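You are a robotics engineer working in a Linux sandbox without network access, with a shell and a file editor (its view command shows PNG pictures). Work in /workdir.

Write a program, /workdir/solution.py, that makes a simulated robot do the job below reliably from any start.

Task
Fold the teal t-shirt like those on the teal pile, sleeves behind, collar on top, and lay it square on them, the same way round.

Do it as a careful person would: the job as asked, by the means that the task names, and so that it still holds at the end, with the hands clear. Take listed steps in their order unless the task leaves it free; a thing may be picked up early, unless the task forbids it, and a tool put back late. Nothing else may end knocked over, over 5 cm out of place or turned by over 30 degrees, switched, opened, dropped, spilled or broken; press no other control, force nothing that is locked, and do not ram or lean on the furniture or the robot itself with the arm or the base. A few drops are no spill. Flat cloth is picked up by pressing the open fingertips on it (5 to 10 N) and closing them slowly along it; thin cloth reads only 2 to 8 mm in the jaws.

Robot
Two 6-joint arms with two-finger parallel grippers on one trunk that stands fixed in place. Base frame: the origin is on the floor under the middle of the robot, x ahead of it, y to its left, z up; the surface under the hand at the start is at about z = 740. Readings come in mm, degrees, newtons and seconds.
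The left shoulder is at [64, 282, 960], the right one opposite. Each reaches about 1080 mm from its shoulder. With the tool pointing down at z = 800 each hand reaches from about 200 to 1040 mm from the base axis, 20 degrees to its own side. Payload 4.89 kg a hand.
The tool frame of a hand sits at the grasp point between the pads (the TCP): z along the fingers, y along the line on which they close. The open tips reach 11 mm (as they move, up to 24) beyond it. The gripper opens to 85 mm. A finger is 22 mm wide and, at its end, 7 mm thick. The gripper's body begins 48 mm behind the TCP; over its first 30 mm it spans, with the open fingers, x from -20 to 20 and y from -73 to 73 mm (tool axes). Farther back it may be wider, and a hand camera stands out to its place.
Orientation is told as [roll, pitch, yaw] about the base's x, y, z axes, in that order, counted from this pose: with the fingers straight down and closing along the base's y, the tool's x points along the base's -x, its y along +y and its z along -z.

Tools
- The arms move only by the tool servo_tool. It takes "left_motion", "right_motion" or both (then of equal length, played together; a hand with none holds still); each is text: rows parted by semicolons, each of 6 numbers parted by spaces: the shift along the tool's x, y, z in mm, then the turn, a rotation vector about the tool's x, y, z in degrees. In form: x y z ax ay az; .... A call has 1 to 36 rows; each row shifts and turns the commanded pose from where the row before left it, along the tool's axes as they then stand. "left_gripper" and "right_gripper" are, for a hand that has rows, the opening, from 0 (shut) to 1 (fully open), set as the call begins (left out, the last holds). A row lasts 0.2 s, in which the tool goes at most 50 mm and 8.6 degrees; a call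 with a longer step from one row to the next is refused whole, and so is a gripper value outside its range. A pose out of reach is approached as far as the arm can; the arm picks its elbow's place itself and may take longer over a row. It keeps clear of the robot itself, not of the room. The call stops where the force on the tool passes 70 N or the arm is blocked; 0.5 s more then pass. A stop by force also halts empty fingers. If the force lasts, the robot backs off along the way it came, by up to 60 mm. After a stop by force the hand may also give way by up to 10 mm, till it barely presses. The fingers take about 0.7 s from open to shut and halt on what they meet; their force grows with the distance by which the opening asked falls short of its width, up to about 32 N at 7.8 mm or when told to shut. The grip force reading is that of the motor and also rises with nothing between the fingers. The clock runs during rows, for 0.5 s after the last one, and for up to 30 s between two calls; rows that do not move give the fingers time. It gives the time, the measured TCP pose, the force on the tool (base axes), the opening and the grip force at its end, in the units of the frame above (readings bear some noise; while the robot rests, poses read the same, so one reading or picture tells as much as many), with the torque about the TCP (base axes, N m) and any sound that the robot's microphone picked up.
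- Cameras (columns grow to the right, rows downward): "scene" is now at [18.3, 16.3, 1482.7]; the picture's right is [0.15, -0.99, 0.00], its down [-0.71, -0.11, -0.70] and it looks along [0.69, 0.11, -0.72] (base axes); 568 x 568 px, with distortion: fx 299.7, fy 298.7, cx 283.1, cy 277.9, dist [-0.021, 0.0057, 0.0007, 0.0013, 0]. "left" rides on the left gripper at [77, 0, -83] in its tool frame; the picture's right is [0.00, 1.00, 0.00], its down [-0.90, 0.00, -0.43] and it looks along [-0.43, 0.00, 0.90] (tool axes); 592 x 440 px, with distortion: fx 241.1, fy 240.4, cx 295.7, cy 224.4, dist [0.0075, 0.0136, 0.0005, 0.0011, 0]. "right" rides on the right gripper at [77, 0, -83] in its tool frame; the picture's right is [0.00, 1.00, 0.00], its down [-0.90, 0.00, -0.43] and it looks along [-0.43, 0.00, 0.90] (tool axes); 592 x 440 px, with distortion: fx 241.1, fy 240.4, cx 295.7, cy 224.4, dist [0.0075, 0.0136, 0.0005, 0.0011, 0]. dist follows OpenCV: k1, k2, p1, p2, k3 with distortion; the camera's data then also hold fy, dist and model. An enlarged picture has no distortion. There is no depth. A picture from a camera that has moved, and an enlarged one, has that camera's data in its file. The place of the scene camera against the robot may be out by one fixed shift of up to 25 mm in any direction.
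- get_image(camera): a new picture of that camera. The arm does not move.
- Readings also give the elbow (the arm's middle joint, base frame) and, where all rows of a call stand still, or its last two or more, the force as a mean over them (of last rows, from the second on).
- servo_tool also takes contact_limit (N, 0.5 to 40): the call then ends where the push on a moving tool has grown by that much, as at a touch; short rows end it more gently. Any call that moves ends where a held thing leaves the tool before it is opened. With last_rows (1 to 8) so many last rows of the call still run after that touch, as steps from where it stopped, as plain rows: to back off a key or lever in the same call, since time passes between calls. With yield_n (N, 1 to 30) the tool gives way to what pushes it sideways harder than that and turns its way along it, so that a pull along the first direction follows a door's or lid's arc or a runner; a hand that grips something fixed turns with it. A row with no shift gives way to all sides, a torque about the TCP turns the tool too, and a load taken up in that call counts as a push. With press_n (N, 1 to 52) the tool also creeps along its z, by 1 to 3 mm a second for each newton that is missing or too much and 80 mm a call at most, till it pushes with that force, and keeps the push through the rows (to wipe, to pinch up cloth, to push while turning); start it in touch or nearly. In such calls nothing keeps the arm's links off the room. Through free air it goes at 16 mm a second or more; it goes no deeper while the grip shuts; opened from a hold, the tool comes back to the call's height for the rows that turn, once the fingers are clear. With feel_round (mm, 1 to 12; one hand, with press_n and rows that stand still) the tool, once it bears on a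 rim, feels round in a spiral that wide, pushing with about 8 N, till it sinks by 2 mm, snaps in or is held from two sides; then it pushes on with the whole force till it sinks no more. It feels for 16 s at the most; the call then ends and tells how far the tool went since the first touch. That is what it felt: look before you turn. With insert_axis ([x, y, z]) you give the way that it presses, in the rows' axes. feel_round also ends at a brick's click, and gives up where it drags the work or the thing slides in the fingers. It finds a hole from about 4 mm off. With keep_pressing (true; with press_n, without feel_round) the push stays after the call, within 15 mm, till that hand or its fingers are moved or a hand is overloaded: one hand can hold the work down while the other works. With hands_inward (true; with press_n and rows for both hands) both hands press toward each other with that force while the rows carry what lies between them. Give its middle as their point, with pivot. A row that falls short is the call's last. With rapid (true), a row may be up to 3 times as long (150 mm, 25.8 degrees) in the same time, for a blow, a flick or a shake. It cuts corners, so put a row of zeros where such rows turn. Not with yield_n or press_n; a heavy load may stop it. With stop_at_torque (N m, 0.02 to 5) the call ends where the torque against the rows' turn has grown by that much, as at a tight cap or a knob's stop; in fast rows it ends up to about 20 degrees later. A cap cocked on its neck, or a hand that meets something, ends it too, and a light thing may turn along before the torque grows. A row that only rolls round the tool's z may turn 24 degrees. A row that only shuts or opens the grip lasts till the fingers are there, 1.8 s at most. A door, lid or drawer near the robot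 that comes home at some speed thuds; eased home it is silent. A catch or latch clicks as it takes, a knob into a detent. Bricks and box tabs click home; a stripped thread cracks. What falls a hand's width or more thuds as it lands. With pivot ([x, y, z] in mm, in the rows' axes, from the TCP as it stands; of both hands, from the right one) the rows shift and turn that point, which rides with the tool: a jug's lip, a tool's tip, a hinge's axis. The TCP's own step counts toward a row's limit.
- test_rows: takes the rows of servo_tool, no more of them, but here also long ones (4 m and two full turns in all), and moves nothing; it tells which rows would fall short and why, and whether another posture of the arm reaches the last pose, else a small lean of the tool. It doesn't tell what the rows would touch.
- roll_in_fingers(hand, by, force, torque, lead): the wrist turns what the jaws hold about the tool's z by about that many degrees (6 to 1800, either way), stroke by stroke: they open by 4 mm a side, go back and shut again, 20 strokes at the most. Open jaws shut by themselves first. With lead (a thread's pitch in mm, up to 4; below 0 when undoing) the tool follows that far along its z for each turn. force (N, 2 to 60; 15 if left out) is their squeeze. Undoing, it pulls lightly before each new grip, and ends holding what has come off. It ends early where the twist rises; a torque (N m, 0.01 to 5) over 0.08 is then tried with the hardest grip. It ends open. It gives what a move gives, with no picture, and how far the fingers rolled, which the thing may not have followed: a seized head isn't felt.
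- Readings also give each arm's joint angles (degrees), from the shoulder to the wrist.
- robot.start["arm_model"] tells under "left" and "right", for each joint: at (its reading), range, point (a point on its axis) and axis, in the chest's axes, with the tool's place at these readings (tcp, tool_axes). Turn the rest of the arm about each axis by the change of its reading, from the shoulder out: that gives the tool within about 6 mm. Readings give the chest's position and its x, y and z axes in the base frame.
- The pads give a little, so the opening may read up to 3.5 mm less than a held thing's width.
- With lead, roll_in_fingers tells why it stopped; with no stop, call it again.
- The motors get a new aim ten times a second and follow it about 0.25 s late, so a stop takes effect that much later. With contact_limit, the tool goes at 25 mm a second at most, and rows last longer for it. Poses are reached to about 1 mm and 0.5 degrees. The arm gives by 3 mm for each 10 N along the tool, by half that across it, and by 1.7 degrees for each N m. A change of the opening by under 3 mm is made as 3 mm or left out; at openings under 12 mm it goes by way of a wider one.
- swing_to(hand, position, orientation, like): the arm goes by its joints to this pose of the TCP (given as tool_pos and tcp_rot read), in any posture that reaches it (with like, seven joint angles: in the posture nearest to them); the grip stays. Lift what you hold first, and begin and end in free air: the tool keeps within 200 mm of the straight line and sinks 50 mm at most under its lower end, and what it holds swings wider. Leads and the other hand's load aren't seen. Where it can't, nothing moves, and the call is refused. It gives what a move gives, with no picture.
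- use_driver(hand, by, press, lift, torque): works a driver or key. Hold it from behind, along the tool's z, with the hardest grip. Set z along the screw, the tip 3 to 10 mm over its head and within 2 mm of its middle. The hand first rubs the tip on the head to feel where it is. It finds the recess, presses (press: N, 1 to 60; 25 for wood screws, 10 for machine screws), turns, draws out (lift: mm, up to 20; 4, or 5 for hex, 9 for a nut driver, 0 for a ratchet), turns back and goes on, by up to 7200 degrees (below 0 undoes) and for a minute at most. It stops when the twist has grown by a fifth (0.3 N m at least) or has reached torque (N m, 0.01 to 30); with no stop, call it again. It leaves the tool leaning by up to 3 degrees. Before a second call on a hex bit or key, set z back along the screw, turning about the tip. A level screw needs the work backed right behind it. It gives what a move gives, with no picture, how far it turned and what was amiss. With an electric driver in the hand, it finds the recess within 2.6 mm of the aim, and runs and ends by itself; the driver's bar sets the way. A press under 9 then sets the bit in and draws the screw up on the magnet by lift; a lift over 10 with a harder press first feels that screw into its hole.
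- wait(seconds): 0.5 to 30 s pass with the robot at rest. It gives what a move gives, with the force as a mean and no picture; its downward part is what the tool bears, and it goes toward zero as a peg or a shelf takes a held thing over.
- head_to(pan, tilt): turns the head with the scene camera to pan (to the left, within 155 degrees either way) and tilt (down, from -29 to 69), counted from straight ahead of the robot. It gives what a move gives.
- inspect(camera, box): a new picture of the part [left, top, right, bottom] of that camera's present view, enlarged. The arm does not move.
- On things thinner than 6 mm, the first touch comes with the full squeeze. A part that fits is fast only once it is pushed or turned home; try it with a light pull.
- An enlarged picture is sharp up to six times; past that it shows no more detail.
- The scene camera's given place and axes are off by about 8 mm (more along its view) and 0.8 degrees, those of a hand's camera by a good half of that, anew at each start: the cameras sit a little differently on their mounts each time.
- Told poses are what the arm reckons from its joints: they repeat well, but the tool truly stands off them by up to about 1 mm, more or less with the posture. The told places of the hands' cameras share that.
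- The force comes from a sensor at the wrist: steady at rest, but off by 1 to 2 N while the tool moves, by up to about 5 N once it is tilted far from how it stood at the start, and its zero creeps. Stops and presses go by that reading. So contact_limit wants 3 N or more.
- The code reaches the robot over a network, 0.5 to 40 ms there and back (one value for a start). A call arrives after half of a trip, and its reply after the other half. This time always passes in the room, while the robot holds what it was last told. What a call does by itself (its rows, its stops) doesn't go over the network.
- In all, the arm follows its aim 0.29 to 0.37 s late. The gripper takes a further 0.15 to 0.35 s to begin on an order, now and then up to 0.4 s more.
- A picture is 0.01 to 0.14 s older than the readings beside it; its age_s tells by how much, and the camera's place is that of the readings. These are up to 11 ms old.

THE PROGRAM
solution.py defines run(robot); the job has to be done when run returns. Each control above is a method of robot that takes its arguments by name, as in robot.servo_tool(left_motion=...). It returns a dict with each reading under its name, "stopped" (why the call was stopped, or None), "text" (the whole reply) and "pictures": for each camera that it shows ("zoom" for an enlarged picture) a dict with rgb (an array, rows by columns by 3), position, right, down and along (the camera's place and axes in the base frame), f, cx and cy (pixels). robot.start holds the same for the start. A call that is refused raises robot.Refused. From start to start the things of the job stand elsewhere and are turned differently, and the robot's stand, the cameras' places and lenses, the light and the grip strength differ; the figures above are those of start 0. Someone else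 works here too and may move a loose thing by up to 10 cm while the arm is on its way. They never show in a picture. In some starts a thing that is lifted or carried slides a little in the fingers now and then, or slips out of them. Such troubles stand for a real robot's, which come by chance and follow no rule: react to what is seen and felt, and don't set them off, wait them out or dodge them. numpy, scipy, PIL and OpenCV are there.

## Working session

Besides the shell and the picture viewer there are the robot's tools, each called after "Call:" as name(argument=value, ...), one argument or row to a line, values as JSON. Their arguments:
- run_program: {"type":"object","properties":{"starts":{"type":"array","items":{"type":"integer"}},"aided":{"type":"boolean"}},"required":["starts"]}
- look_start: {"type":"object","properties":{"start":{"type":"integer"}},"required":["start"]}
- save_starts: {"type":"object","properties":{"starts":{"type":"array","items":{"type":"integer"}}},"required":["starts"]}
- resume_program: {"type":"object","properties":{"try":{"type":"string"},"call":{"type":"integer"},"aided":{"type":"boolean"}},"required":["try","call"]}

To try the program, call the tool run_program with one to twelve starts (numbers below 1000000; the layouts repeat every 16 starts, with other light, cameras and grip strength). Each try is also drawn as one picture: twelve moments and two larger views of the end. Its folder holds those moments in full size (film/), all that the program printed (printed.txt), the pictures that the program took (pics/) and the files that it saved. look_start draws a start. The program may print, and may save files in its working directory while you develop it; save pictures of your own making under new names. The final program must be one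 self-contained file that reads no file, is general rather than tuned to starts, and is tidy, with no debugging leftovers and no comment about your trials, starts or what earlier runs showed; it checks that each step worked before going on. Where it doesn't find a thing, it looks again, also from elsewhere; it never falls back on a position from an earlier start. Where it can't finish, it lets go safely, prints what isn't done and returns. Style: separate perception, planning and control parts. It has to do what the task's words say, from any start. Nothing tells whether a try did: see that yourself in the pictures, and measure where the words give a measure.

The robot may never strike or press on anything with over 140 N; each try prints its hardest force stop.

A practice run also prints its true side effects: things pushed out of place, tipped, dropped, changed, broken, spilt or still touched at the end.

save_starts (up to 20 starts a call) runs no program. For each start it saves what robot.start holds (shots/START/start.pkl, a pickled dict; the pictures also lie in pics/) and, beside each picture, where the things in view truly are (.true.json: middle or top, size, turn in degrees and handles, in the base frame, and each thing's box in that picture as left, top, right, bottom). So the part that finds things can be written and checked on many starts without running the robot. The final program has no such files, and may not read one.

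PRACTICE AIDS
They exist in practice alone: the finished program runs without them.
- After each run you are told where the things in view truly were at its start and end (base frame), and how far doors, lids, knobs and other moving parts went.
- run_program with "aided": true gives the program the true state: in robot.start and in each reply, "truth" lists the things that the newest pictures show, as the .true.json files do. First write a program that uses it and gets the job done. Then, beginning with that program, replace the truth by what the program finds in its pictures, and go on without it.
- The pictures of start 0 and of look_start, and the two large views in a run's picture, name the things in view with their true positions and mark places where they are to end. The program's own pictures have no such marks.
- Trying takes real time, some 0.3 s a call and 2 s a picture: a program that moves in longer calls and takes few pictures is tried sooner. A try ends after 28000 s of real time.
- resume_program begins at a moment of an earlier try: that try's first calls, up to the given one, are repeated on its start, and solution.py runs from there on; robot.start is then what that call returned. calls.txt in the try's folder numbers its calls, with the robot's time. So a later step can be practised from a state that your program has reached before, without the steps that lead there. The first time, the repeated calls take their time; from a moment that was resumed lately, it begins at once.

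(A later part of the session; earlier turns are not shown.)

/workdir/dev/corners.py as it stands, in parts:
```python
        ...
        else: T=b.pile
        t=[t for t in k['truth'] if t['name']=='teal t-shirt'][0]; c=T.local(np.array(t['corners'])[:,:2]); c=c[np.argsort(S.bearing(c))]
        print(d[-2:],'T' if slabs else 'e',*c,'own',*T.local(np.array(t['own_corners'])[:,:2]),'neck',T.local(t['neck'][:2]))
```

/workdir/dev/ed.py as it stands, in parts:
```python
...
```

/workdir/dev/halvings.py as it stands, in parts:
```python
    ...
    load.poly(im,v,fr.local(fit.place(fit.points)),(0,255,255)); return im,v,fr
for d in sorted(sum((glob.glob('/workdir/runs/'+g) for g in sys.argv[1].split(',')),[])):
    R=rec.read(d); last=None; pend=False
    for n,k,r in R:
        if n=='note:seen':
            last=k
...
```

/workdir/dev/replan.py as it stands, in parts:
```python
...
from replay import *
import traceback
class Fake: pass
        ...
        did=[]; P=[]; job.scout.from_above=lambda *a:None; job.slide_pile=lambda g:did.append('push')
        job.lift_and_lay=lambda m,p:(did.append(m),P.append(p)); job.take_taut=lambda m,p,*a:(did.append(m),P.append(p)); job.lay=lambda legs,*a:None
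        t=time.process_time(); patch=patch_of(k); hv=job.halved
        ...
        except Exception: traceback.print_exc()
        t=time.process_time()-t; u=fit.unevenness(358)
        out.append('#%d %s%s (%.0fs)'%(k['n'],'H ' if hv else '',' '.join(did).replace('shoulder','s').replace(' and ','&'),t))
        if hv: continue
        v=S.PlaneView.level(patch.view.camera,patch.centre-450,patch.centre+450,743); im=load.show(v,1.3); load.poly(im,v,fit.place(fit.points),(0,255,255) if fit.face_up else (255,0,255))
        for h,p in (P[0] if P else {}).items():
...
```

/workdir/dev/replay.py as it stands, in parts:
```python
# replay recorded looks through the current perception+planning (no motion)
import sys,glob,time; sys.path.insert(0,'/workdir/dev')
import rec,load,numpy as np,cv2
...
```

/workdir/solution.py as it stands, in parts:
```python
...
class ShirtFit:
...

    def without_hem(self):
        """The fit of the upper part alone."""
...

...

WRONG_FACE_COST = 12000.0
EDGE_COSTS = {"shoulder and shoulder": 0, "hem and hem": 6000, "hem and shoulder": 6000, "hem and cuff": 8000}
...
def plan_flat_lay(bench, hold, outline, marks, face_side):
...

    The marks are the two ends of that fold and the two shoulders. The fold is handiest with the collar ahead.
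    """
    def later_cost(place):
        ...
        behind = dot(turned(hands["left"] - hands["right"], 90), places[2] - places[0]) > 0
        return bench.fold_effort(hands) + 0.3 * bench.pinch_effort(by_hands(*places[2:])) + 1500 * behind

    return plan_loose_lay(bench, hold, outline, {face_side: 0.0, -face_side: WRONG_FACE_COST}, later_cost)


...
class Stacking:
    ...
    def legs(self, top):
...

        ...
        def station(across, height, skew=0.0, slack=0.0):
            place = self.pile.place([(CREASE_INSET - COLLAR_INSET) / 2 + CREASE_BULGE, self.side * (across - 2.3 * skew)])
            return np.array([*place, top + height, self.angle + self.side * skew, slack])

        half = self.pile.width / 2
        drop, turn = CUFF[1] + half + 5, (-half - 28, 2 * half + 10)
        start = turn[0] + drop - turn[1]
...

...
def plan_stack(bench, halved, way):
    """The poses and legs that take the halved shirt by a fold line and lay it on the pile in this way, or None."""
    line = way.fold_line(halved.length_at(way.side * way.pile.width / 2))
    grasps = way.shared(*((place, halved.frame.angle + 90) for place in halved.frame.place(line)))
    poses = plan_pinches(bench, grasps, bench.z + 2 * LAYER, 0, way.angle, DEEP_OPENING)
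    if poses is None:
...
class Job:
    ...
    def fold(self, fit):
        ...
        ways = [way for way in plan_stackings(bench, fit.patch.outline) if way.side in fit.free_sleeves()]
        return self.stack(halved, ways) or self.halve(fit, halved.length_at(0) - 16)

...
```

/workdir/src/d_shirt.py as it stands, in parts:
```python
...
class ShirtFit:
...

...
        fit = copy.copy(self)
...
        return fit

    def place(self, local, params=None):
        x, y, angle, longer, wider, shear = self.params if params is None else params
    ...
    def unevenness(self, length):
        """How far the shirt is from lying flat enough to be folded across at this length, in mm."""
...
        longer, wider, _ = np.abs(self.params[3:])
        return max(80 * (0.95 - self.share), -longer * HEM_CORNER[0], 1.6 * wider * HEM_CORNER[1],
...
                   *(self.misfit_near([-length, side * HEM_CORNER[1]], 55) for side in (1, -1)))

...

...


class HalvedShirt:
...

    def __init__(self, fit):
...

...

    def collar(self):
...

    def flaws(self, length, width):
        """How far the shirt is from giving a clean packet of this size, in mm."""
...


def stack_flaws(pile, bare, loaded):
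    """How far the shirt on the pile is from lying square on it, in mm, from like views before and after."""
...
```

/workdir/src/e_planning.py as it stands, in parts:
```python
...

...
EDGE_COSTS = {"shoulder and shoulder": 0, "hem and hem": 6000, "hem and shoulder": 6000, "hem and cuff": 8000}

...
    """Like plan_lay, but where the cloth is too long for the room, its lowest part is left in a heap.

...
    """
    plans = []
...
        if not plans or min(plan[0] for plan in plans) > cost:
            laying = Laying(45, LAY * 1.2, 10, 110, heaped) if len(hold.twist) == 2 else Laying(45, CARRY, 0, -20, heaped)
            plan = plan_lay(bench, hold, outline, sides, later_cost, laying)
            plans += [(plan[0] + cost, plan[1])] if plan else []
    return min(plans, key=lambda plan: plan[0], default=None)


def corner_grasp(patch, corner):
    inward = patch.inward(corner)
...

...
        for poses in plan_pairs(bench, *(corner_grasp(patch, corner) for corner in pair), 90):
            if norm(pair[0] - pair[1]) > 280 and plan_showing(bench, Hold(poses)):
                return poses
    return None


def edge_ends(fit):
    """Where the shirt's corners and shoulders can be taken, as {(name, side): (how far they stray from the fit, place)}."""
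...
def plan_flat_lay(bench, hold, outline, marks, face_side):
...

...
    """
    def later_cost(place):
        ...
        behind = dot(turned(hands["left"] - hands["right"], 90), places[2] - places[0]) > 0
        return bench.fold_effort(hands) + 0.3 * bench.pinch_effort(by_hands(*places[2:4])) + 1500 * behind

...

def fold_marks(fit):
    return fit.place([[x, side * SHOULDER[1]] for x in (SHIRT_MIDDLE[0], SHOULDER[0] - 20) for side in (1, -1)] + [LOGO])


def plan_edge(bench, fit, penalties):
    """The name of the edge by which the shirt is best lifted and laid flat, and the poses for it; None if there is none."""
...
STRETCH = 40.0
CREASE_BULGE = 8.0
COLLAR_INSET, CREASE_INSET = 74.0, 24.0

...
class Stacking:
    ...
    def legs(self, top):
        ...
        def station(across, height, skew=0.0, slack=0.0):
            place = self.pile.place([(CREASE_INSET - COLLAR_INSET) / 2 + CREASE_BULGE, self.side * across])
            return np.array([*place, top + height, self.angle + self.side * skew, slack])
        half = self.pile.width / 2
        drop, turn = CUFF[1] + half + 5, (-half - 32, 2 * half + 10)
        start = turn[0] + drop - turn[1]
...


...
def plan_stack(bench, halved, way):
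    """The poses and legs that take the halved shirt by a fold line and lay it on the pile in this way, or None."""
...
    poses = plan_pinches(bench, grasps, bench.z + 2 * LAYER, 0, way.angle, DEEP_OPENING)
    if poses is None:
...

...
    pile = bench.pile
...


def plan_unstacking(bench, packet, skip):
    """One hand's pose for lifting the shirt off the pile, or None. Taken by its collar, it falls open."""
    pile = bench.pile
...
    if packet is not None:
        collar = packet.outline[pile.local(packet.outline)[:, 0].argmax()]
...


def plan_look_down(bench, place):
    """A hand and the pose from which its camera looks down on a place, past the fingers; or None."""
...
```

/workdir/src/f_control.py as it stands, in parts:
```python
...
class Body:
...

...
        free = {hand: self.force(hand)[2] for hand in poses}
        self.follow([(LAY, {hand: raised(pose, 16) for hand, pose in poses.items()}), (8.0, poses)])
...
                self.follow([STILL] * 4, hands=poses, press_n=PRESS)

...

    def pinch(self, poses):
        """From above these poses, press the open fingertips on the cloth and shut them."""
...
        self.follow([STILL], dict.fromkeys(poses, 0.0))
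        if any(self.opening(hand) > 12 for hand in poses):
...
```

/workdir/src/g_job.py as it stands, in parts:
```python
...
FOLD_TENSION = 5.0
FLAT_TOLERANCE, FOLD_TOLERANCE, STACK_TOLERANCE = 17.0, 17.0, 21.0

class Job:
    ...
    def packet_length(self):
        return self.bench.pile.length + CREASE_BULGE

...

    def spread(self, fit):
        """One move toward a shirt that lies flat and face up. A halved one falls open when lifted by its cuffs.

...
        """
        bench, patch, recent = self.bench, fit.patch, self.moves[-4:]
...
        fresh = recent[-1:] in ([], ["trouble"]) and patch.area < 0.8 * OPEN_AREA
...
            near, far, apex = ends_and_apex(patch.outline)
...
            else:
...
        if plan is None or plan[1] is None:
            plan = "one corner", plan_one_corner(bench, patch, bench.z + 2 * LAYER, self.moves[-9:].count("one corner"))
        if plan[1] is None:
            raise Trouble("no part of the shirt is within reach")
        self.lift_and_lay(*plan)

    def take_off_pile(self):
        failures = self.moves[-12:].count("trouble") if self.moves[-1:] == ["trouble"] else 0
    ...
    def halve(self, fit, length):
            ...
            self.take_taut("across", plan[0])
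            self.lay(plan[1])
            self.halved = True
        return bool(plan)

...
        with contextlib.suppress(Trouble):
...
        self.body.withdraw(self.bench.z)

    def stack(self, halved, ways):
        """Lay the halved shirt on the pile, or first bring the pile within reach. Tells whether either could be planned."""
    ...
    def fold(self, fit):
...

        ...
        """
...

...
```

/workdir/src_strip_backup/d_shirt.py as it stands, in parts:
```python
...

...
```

View /tmp/o.png

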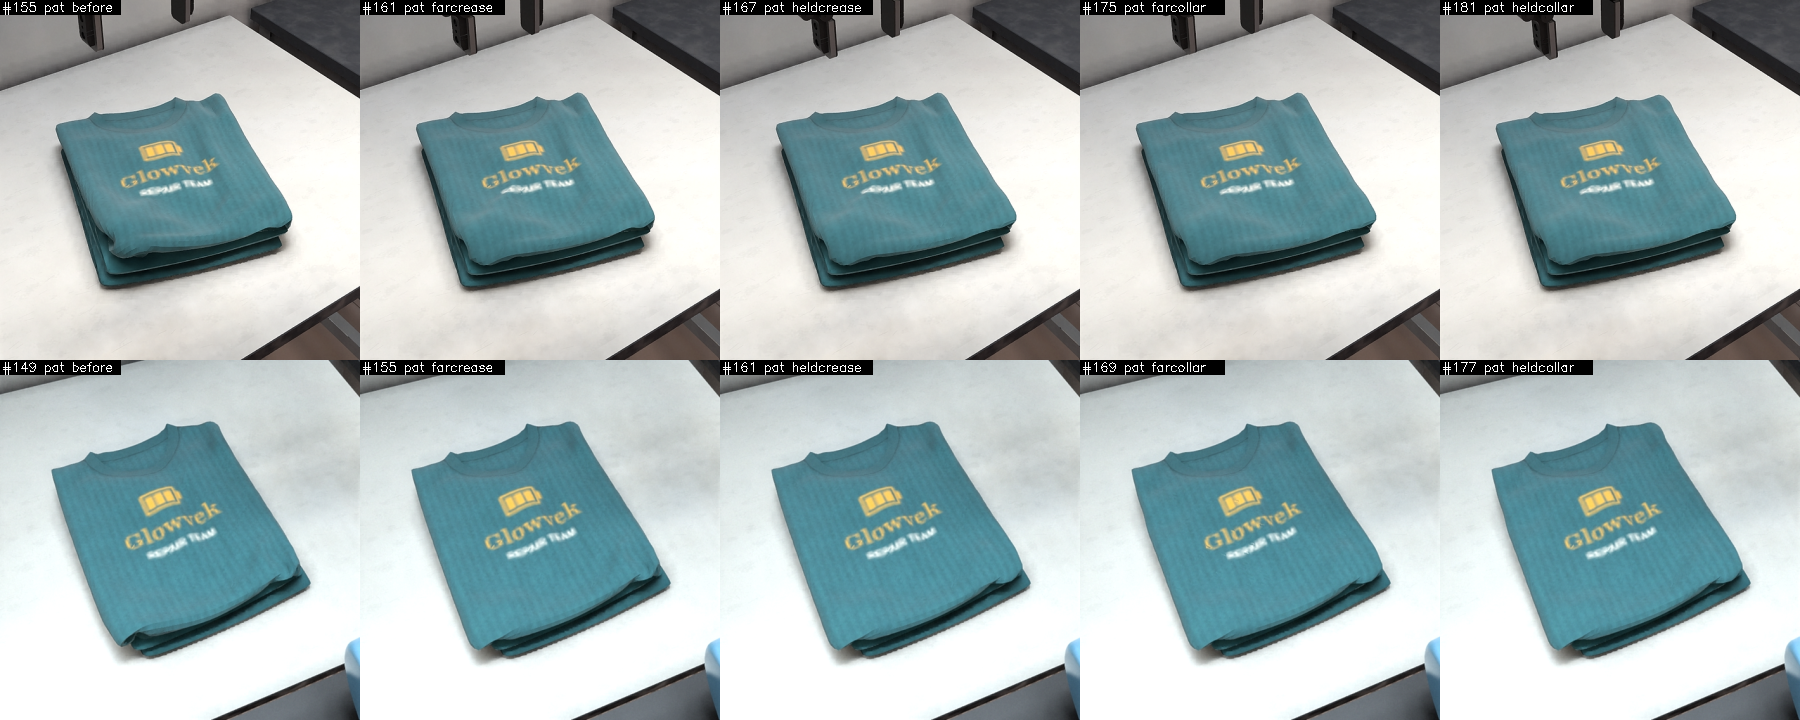

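```bash
cd /workdir; export OMP_NUM_THREADS=1; rm -rf /tmp/src_019; cp -r src /tmp/src_019; cat > /tmp/e4.py <<'E'
import sys; sys.path.insert(0,'/workdir/dev')
from ed import *
# partial fits
between(D,'    def without_hem(self):','    def place(self, local, params=None):','''    def part(self, low, high):
        """The fit of the part that lies between these places along the shirt."""
        fit = copy.copy(self)
        fit.weights = self.weights * (self.points[:, 0] > low) * (self.points[:, 0] < high)
        fit.params = fit.refined([*self.params[:3], 0, 0, 0])
        return fit

''')
sub(D,'''        longer, wider, _ = np.abs(self.params[3:])
        return max(80 * (0.95 - self.share), -longer * HEM_CORNER[0], 1.6 * wider * HEM_CORNER[1],
''','''        if not self.face_up:
            return np.inf
        longer, wider, _ = np.abs(self.params[3:])
        return max(80 * (0.95 - self.share), -longer * HEM_CORNER[0], 1.6 * wider * HEM_CORNER[1],
                   0.8 * norm(self.place(LOGO) - self.logo),
''')
between(D,'    def collar(self):','def stack_flaws(','''    def cuffs(self):
        """The places on the cloth's edge that come nearest to the sleeves' ends."""
        outline = self.patch.outline
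        return [outline[norm(outline - self.place(CUFF * [1, side])).argmin()] for side in (1, -1)]


class HalvedShirt:
    """The shirt folded across, measured in a frame that stands square to its crease and starts between its collar's points."""

    def __init__(self, fit):
        self.patch = fit.patch
        self.frame = Rect(fit.place([0, 0]), fit.angle, 0, 0)
        left, right = (self.edge_at(side * np.arange(70, 171, 20), 180).mean() for side in (1, -1))
        self.frame.angle -= np.degrees(np.arctan2(left - right, 240))
        self.frame.centre = self.frame.place(self.collar())
        self.length = -np.median(self.edge_at(np.arange(-150, 151, 20), 180))

    def edge_at(self, ys, way):
        """Where lines along the shirt leave the cloth: at its top for way 0, at its crease for way 180."""
        edge = [self.patch.edge_from(self.frame.place([-180, y]), heading(self.frame.angle + way)) for y in ys]
        return self.frame.local(edge)[:, 0]

    def collar(self):
        """The middle between the two points that stand out of the top edge a collar's width apart."""
        ys = np.arange(-150, 151, 2.0)
        top = self.edge_at(ys, 0)
        peak = ndimage.gaussian_filter1d(top, 1.5) - ndimage.gaussian_filter1d(top, 10)
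        score = peak[:, None] + peak - 0.008 * (ys[:, None] - ys - 146) ** 2 - 0.0005 * (ys[:, None] + ys) ** 2
        points = list(np.unravel_index(score.argmax(), score.shape))
        return [top[points].mean() + 2, ys[points].mean()]

    def flaws(self, length, width):
        """How far the shirt is from giving a clean packet of this size, in mm."""
        start = self.frame.place([35 - self.length, 0])
        ends = self.frame.local([self.patch.edge_from(start, heading(self.frame.angle + way)) for way in (90, -90)])[:, 1]
        ys = np.arange(-230, 231, 10.0)
        beyond = self.edge_at(ys, 0) - top_edge_at(np.minimum(np.abs(ys), width - np.abs(ys)))
        return {"too long": self.length - length, "too short": length - self.length, "askew": 0.6 * abs(ends.mean()),
                "gathered": (2 * HEM_CORNER[1] - np.ptp(ends)) / 2.5, "hem out": 0.7 * beyond.max()}


''')
# planning
between(E,'def plan_loose_lay(','def corner_grasp(','''def plan_loose_lay(bench, hold, outline, sides, later_cost, spare=0.0):
    """Like plan_lay, but where the cloth is too long for the room, its lowest part is left in a heap.

    That does little harm as long as it takes no more than the spare length.
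    """
    plans = []
    for heaped, harm in ((0, 0), (70, 5000), (180, 20000), (350, 80000)):
        cost = 25 * heaped if heaped <= spare else harm
        if not plans or min(plan[0] for plan in plans) > cost:
            laying = Laying(45, LAY * 1.2, 10, 110, heaped) if len(hold.twist) == 2 else Laying(45, CARRY, 0, -20, heaped)
            plan = plan_lay(bench, hold, outline, sides, later_cost, laying)
            plans += [(plan[0] + cost, plan[1])] if plan else []
    return min(plans, key=lambda plan: plan[0], default=None)


''')
between(E,'def plan_two_corners(','def edge_ends(','''def plan_two_corners(bench, patch, pairs):
    """Poses on the first of these pairs of corners by which the shirt can be lifted, or None."""
    for pair in pairs:
        for poses in plan_pairs(bench, *(corner_grasp(patch, corner) for corner in pair), 90):
            if norm(pair[0] - pair[1]) > 280 and plan_showing(bench, Hold(poses)):
                return poses
    return None


''')
sub(E,'WRONG_FACE_COST = 12000.0','WRONG_FACE_COST = 30000.0')
sub(E,'''    The marks are the two ends of that fold and the two shoulders. The fold is handiest with the collar ahead.''',
'''    The marks are the two ends of that fold, the two shoulders and the logo. The fold is handiest with the collar ahead.''')
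sub(E,'by_hands(*places[2:]))','by_hands(*places[2:4]))')
sub(E,'''    return plan_loose_lay(bench, hold, outline, {face_side: 0.0, -face_side: WRONG_FACE_COST}, later_cost)''',
'''    spare = outline[:, 0].max() - marks[[0, 1, 4], 0].max() - 75
    return plan_loose_lay(bench, hold, outline, {face_side: 0.0, -face_side: WRONG_FACE_COST}, later_cost, spare)''')
sub(E,'for side in (1, -1)])\n\n\ndef plan_edge','for side in (1, -1)] + [LOGO])\n\n\ndef plan_edge')
sub(E,'''        start = turn[0] + drop - turn[1]
        return [*[(CARRY, station(start, drop + 40, 3.5))] * 3, (30, station(start, drop, 3.5)), (30, station(*turn, 3.5)),
                (30, station(half - 13, 16)), (SLOW, station(half - 13, 16, slack=18))]
''','''        start = turn[0] + drop - turn[1]
        return [*[(CARRY, station(start, drop + 40, 5))] * 3, (30, station(start, drop, 5)), (30, station(*turn, 5)),
                (30, station(half - 19, 16, -1.5)), (SLOW, station(half - 19, 16, -1.5, 18))]
''')
sub(E,'self.side * (across - 2.3 * skew)])','self.side * across])')
sub(E,'(-half - 28, 2 * half + 10)','(-half - 32, 2 * half + 10)')
sub(E,'''    line = way.fold_line(halved.length_at(way.side * way.pile.width / 2))
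    grasps = way.shared(*((place, halved.frame.angle + 90) for place in halved.frame.place(line)))
''','''    grasps = way.shared(*((place, halved.frame.angle + 90) for place in halved.frame.place(way.fold_line(halved.length))))
''')
between(E,'def plan_unstacking(','def plan_look_down(','''def plan_pats(bench, way):
    """One hand's poses for pressing down the shirt on the pile where its folds cross and where it was held."""
    pile = bench.pile
    hand = min(HANDS, key=lambda h: norm(pile.centre - bench.arms[h].base))
    shares = np.array([[-0.38, -0.39], [-0.33, -0.1], [-0.38, 0.4], [0.22, 0.39]])
    places = pile.place(shares * [pile.length, way.side * pile.width])
    plans = (plan_pinches(bench, {hand: (place, pile.angle)}, bench.pile_top + 2 * LAYER, 15, opening=DEEP_OPENING) for place in places)
    return list(filter(None, plans))


def plan_unstacking(bench, packet, skip):
    """One hand's pose for lifting the shirt off the pile, or None. Taken by its collar, it falls open."""
    pile = bench.pile
    grasps = [(pile.place([along * pile.length, across * pile.width]), pile.angle)
              for along, across in ((0.2, 0.36), (0.2, -0.36), (0, 0), (-0.3, 0))]
    if packet is not None:
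        collar = packet.outline[pile.local(packet.outline)[:, 0].argmax()]
        grasps = [(collar - inset * heading(pile.angle), pile.angle + turn) for inset, turn in ((26, 90), (18, 0))] + grasps
    return plan_single(bench, grasps[skip % len(grasps)], bench.pile_top + 2 * LAYER, 15)


''')
# control
between(F,'    def pinch(self, poses):','        self.follow([STILL], dict.fromkeys(poses, 0.0))','''    def press(self, poses):
        """From above these poses, press the open fingertips lightly on the cloth."""
        free = {hand: self.force(hand)[2] for hand in poses}
        self.follow([(LAY, {hand: raised(pose, 16) for hand, pose in poses.items()}), (8.0, poses)])
        for least in (4.5, 3.0, 3.0):
            if not all(least < self.force(hand)[2] - free[hand] < 9 + least for hand in poses):
                self.follow([STILL] * 4, hands=poses, press_n=PRESS)

    def pat(self, poses):
        self.hover(poses, 75, DEEP_OPENING)
        self.press(poses)
        self.follow([(SLOW, {hand: raised(pose, 70) for hand, pose in poses.items()})])

    def pinch(self, poses):
        """From above these poses, press the open fingertips on the cloth and shut them."""
        self.press(poses)
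''')
# job
between(J,'    def spread(self, fit):','    def take_off_pile(self):','''    def spread(self, fit):
        """One move toward a shirt that lies flat and face up. A halved one falls open when lifted by its cuffs.

        Where two-handed moves lead nowhere, the shirt is hung up by one corner for a new beginning.
        """
        bench, patch, recent = self.bench, fit.patch, self.moves[-4:]
        is_open, plan = patch.area > OPEN_AREA, None
        fresh = recent[-1:] in ([], ["trouble"]) and patch.area < 0.8 * OPEN_AREA
        if not fresh and self.lately("ends", "apex", *EDGE_COSTS) < (8 if fit.share > 0.55 else 4 if is_open else 3):
            near, far, apex = ends_and_apex(patch.outline)
            if self.halved or recent[-1:] == ["one corner"] and fit.share < 0.45:
                move, pairs = "ends", [fit.cuffs()] * self.halved + [(near, far)]
            else:
                move, pairs = "apex", [(apex, near), (apex, far)]
                plan = fit.share > 0.42 and is_open and plan_edge(bench, fit, {m: 3000 * recent.count(m) ** 2 for m in recent})
            plan = plan or (move, plan_two_corners(bench, patch, pairs))
        if plan is None or plan[1] is None:
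            plan = "one corner", plan_one_corner(bench, patch, bench.z + 2 * LAYER, self.moves[-9:].count("one corner"))
        if plan[1] is None:
            raise Trouble("no part of the shirt is within reach")
        self.lift_and_lay(*plan)

''')
sub(J,'''            if self.halved or recent[-1:] == ["one corner"] and fit.share < 0.45:''','''            if self.halved or recent[-1:] == ["one corner"] and not (is_open and fit.share > 0.45):''')
sub(J,'''                self.lay(plan[1])
            if plan:
''','''                self.lay(plan[1])
                self.smooth(way)
            if plan:
''')
sub(J,'''    def stack(self, halved, ways):''','''    def smooth(self, way):
        with contextlib.suppress(Trouble):
            for poses in plan_pats(self.bench, way):
                self.body.pat(poses)
        self.body.withdraw(self.bench.z)

    def stack(self, halved, ways):''')
between(J,'''        The longer a state is sought in vain''','''        ways = [way for way in plan_stackings(bench, fit.patch''','''        The longer a state is sought in vain, the less is asked of it. One end of the shirt may lie
        bunched, as it hangs out when the shirt is folded across; for the hem that is sure only if the
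        shirt was laid down by its shoulders.
        """
        bench, length = self.bench, self.packet_length - CREASE_BULGE
        if fit.logo is None or fit.share < 0.4 or self.lately("across", "push", "stack") > 6:
            return False
        if not self.halved:
            slack = min(5 * max(self.lately("apex", *EDGE_COSTS) - 2, 0) + 20 * self.lately("across"), 20)
            fits = [fit, fit.part(-np.inf, -290)] + [fit.part(-440, np.inf)] * (self.moves[-1:] == ["shoulder and shoulder"])
            unevenness = np.array([part.unevenness(length) for part in fits]) + 3 * np.arange(len(fits)).clip(max=1)
            return unevenness.min() < FLAT_TOLERANCE + slack and self.halve(fits[unevenness.argmin()], length)
        halved = HalvedShirt(fit)
        slack = min(2 * (self.moves.count("across") - 1), 6)
        if not fit.face_up or fit.share < 0.55 or max(halved.flaws(self.packet_length, bench.pile.width).values()) > FOLD_TOLERANCE + slack:
            return False
''')
sub(J,'halved.length_at(0) - 16','halved.length - 16')
E
python3 /tmp/e4.py; cat > dev/halved.py <<'E'
import sys; sys.path.insert(0,'/workdir/dev')
from replay import *
ims=[]
for d in sorted(sum((glob.glob('/workdir/runs/'+g) for g in sys.argv[1:]),[])):
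    R=rec.read(d); arms=arms_of(R)
    for name,k,r in R:
        if name!='note:seen' or not k.get('halved'): continue
        b=bench_of(k,arms); p=patch_of(k); f=S.ShirtFit(p,b.pile.length+8); h=S.HalvedShirt(f)
        t=[t for t in k['truth'] or [] if t['name']=='teal t-shirt']; fl=np.array(list(h.flaws(366,276).values()))
        print(d[-2:],k['n'],'%.1f'%h.frame.angle,'len %.0f'%h.length,'neck',t and h.frame.local(t[0]['neck'][:2]),fl[2:],end=' | ')
        v=S.PlaneView(p.view.camera,(-420,-340),(60,340),lambda g:b.draped(h.frame.place(g))); im=load.show(v,1.3)
        load.poly(im,v,[[0,0],[-366,0]],(0,255,255)); load.poly(im,v,[[-366,138],[-366,-138],[0,-138],[0,138]],(0,255,255))
        cv2.putText(im,'%s#%d %s'%(d[-2:],k['n'],fl[[0,2,3,4]]),(3,18),0,.6,(0,0,255),2); ims.append(im)
cv2.imwrite('/tmp/o.png',load.tile(ims,7,260))
E
python3 dev/halved.py '018_*' '019_*'
```

```text
48 115 350.1 len 365 neck [-24.  -1.] [ 6. -1.  6.] | 48 126 350.1 len 366 neck [-24.  -2.] [ 5. -1.  6.] | 49 114 350.6 len 365 neck [-21.   1.] [ 5. -7.  3.] | 50 114 348.8 len 352 neck [-21.  -6.] [ 5. -4.  8.] | 50 218 349.5 len 364 neck [-21.  -4.] [ 4. -6.  2.] | 50 234 349.7 len 363 neck [-20.  -4.] [ 5. -6.  3.] | 51 165 329.5 len 361 neck [-19.  -2.] [15. -4.  2.] | 51 178 328.2 len 355 neck [-16.  -1.] [12. -6.  4.] | 52 152 -0.0 len 335 neck [-21. -13.] [ 5. -6. 19.] | 52 204 -0.8 len 340 neck [-31.  13.] [10. -4. 18.] | 53 165 230.2 len 354 neck [-21.   1.] [ 5. -4. 10.] | 53 181 230.2 len 356 neck [-21.   1.] [ 6. -4. 10.] | 54 115 121.0 len 383 neck [-16.   1.] [ 7. -8.  6.] | 54 185 289.9 len 365 neck [-24.   2.] [17. -2.  2.] | 54 196 289.9 len 365 neck [-23.   2.] [16. -1.  3.] | 55 129 250.0 len 370 neck [-20.  -1.] [ 3. -6.  3.] | 55 140 249.9 len 370 neck [-20.  -2.]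 [ 3. -6.  2.] | 56 115 0.5 len 364 neck [-24.  -2.] [ 1. -3.  3.] | 56 126 0.5 len 363 neck [-23.  -1.] [ 0. -3.  4.] | 57 120 10.0 len 373 neck [-20.  -0.] [ 6. -5.  4.] | 58 119 -1.6 len 352 neck [-17.  -1.] [26.  2.  9.] | 58 223 -0.5 len 367 neck [-14.   7.] [16.  6.  8.] | 59 114 9.5 len 357 neck [-16.  -2.] [ 1. -5.  4.] | 59 125 9.6 len 358 neck [-16.  -2.] [ 2. -5.  3.] | 59 224 10.8 len 376 neck [-20.  -4.] [7. 1. 6.] | 60 129 340.4 len 361 neck [-26.   0.] [ 9. -3.  7.] | 60 140 340.3 len 361 neck [-25.   1.] [ 9. -3.  7.] | 61 184 349.8 len 353 neck [-18.   0.] [ 5.  0. 10.] | 61 195 349.9 len 354 neck [-18.  -0.] [ 6.  1. 10.] | 62 181 -1.4 len 363 neck [-24.   6.] [15. -4.  6.] | 63 111 20.1 len 373 neck [-19.  -0.] [ 5. -6.  3.] | 63 122 20.2 len 373 neck [-19.   0.] [ 6. -6.  3.] | 64 112 -0.5 len 368 neck [-18.   1.] [ 3. -8.  4.] | 64 123 -0.6 len 369 neck [-18.  -1.] [ 2. -8.  4.] | 66 194 290.1 len 381 neck [-18.  -6.] [10. -8.  5.] | 66 207 290.1 len 380 neck [-17.  -5.] [12. -8.  5.] | 67 137 328.6 len 384 neck [-18.  -2.] [ 2. -1.  3.] | 68 113 339.1 len 369 neck [-18.  -0.] [ 3. -4.  2.] | 68 124 339.2 len 369 neck [-17.   0.] [ 4. -5.  3.] | 70 147 348.9 len 368 neck [-18.  -6.] [ 3. -7.  3.] | 70 158 349.3 len 368 neck [-17.  -5.] [ 1. -8.  2.] | 73 118 10.8 len 370 neck [-17.   1.] [ 6. -2.  6.] | 74 118 249.4 len 365 neck [-18.   4.] [ 5. -2.  8.] | 74 129 249.5 len 366 neck [-19.   3.] [ 5. -2.  6.] | 
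```

View /tmp/o.png

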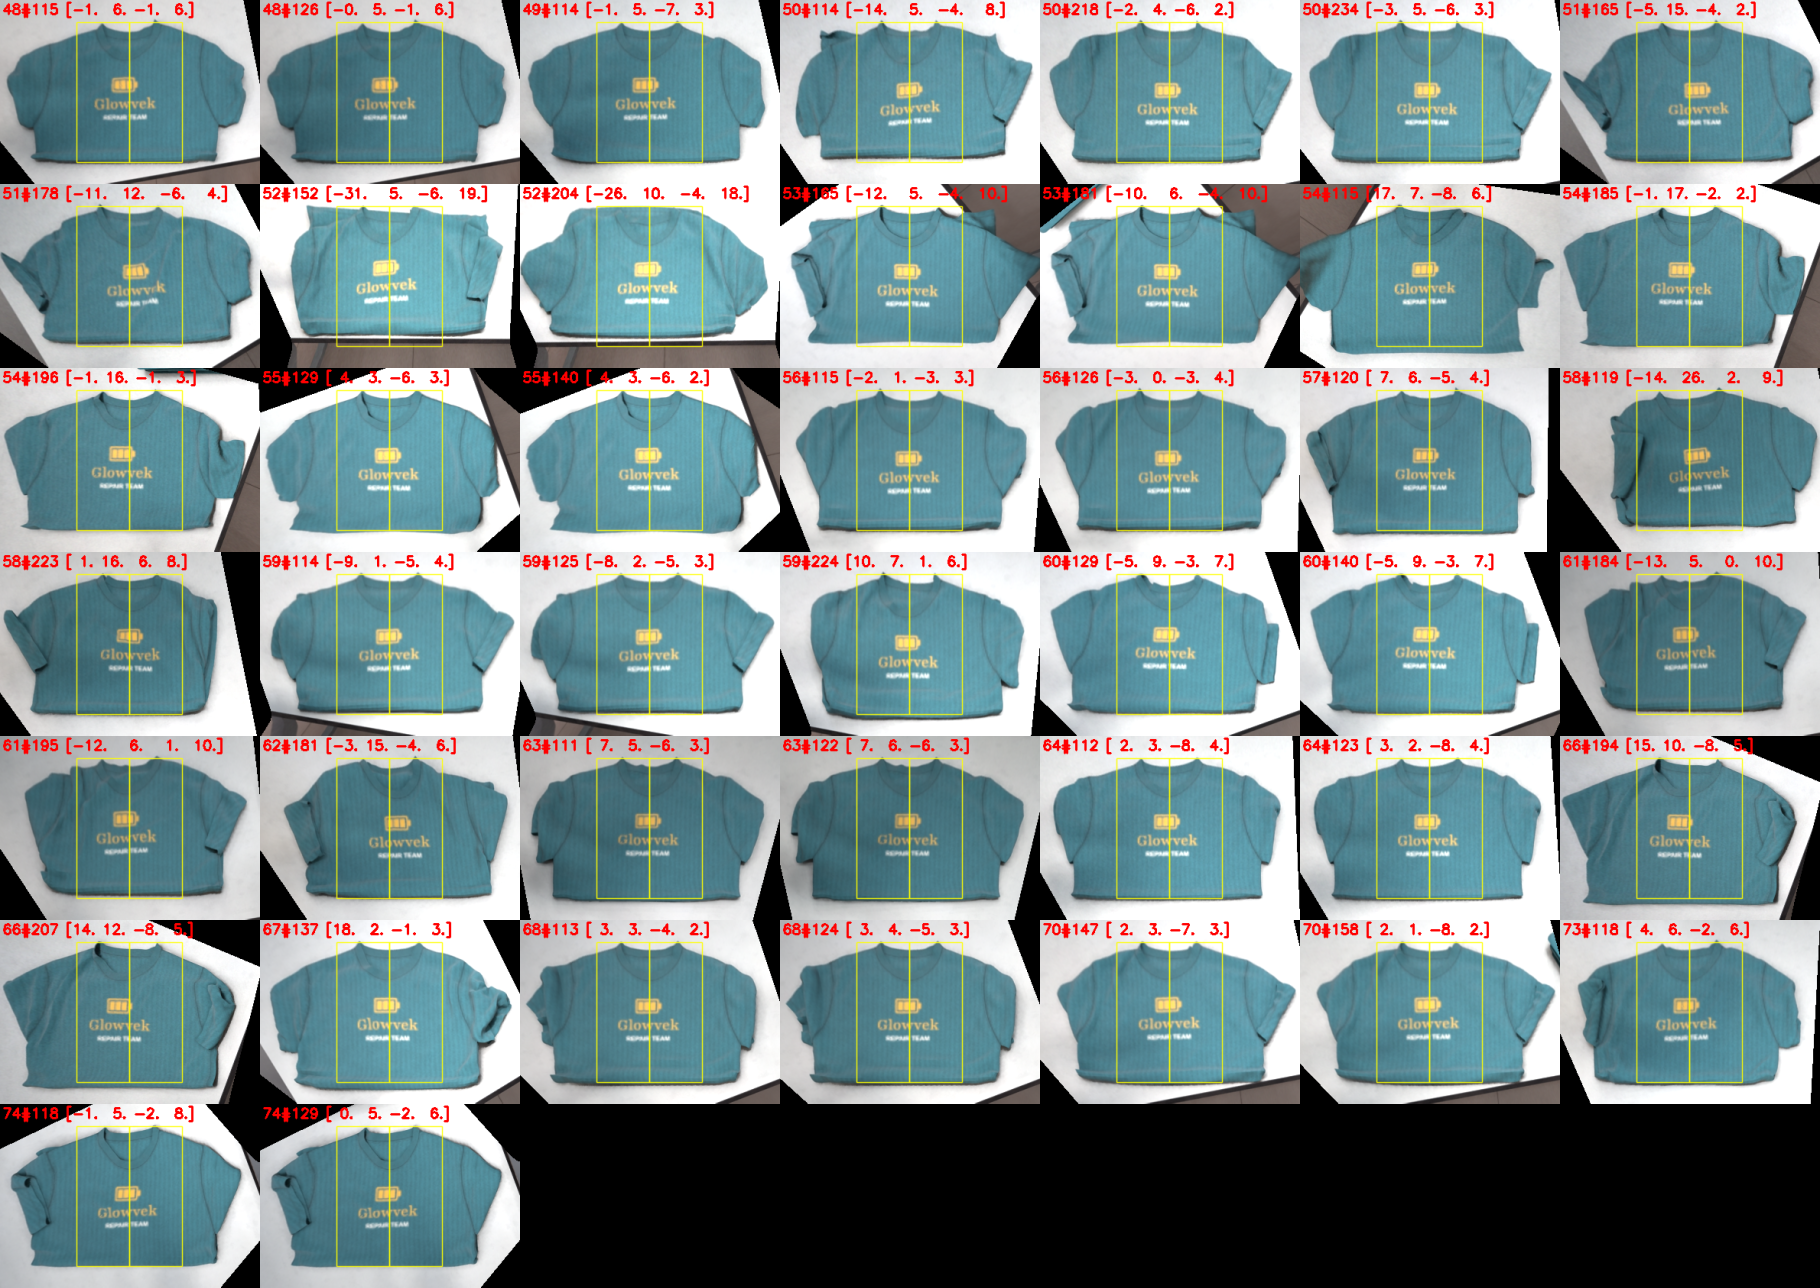

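```bash
cd /workdir; export OMP_NUM_THREADS=1; cat > /tmp/e5.py <<'E'
import sys; sys.path.insert(0,'/workdir/dev')
from ed import *
sub(E,'CREASE_BULGE = 8.0\n','CREASE_BULGE, PILE_ROUNDING = 6.0, 10.0\n')
sub(E,'(CREASE_INSET - COLLAR_INSET) / 2 + CREASE_BULGE,','(CREASE_INSET - COLLAR_INSET) / 2 + PILE_ROUNDING,')
sub(J,'return self.bench.pile.length + CREASE_BULGE','return self.bench.pile.length + PILE_ROUNDING')
sub(J,'= 17.0, 17.0, 21.0','= 17.0, 16.0, 21.0')
sub('/workdir/dev/replan.py',"job.take_taut=lambda","job.smooth=lambda w:None; hl=job.halve; F=[]; job.halve=lambda f,l:(F.append(f),hl(f,l))[1]; job.take_taut=lambda")
sub('/workdir/dev/replan.py',"u=fit.unevenness(358)","fit=F[0] if F else fit; u=fit.unevenness(364)")
sub('/workdir/dev/replan.py',"10,186","int(os.environ.get('C',10)),1860//int(os.environ.get('C',10))")
sub('/workdir/dev/replan.py',"import traceback","import traceback,os")
sub('/workdir/dev/replan.py',"load.poly(im,v,fit.place(fit.points),(0,255,255) if fit.face_up else (255,0,255))","[load.dot(im,v,q,(0,255,255) if fit.face_up else (255,0,255),3) for q in fit.place(fit.points[fit.weights>0])]")
E
python3 /tmp/e5.py; (python3 dev/replan.py /tmp/o.png runs/019_* > /tmp/m1.txt & python3 dev/replan.py /tmp/o2.png runs/018_* > /tmp/m2.txt; wait); cat /tmp/m1.txt /tmp/m2.txt | sed 's/ ([01]s)//g'
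```

```text
60 #78 apex; #95 s&s; #112 across; #129 H push; #140 H stack
61 #77 hem&cuff; #94 apex; #133 s&s; #150 hem&s; #167 s&s (2s); #184 H push; #195 H stack
62 #78 s&s; #95 s&s; #147 hem&hem (2s); #164 across; #181 H ends
63 #77 s&s; #94 across; #111 H push; #122 H stack; #183 hem&s; #200 across
64 #78 s&s; #95 across; #112 H push; #123 H stack; #184 apex; #201 s&s
66 #101 hem&s; #118 apex; #130 s&s (2s); #147 across; #164 across; #177 across; #194 H push; #207 H push
67 #85 apex; #102 hem&cuff (2s); #119 s&s; #137 H push; #154 s&s; #171 hem&hem; #188 s&s
68 #79 s&s; #96 across; #113 H push; #124 H stack
69 #78 apex; #95 s&s; #112 one corner; #146 apex; #163 hem&hem; #180 apex; #197 one corner
70 #79 hem&hem (2s); #96 hem&hem; #113 hem&s; #130 across; #147 H push; #158 H stack
73 #84 s&s; #101 across; #118 H stack
74 #84 hem&s; #101 across; #118 H stack; #129 H stack; #220 hem&s
48 #79 s&s; #96 across; #115 H push; #126 H stack
49 #78 s&s; #95 across; #114 H stack
50 #78 apex; #95 s&s; #114 H push; #131 hem&cuff (4s); #148 s&s; #165 across; #182 hem&s; #199 across; #218 H push; #234 H stack
51 #78 apex; #95 hem&cuff; #112 s&s; #129 hem&s (3s); #146 across (2s); #165 H push; #178 H push; #195 apex; #212 apex
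52 #86 apex; #103 s&s; #116 s&s; #133 s&s; #152 H ends; #168 hem&cuff (2s); #185 s&s; #204 H ends; #221 apex; #238 across
53 #78 apex; #129 apex; #146 hem&hem; #165 H push; #181 H stack
54 #79 apex; #96 hem&hem; #115 H push; #149 s&s; #166 across; #185 H push; #196 H stack; #213 apex
55 #79 s&s; #96 across; #110 s&s; #129 H push; #140 H stack
56 #79 s&s; #96 across; #115 H push; #126 H stack
57 #84 s&s; #101 across (2s); #120 H stack; #200 hem&s (2s); #217 s&s; #234 s&s
58 #83 s&s; #100 s&s; #119 H ends; #136 apex; #153 apex; #170 s&s; #187 across (2s); #204 across (2s); #223 H across
59 #78 s&s; #95 across; #114 H push; #125 H stack; #188 hem&hem; #205 apex; #224 H stack
```

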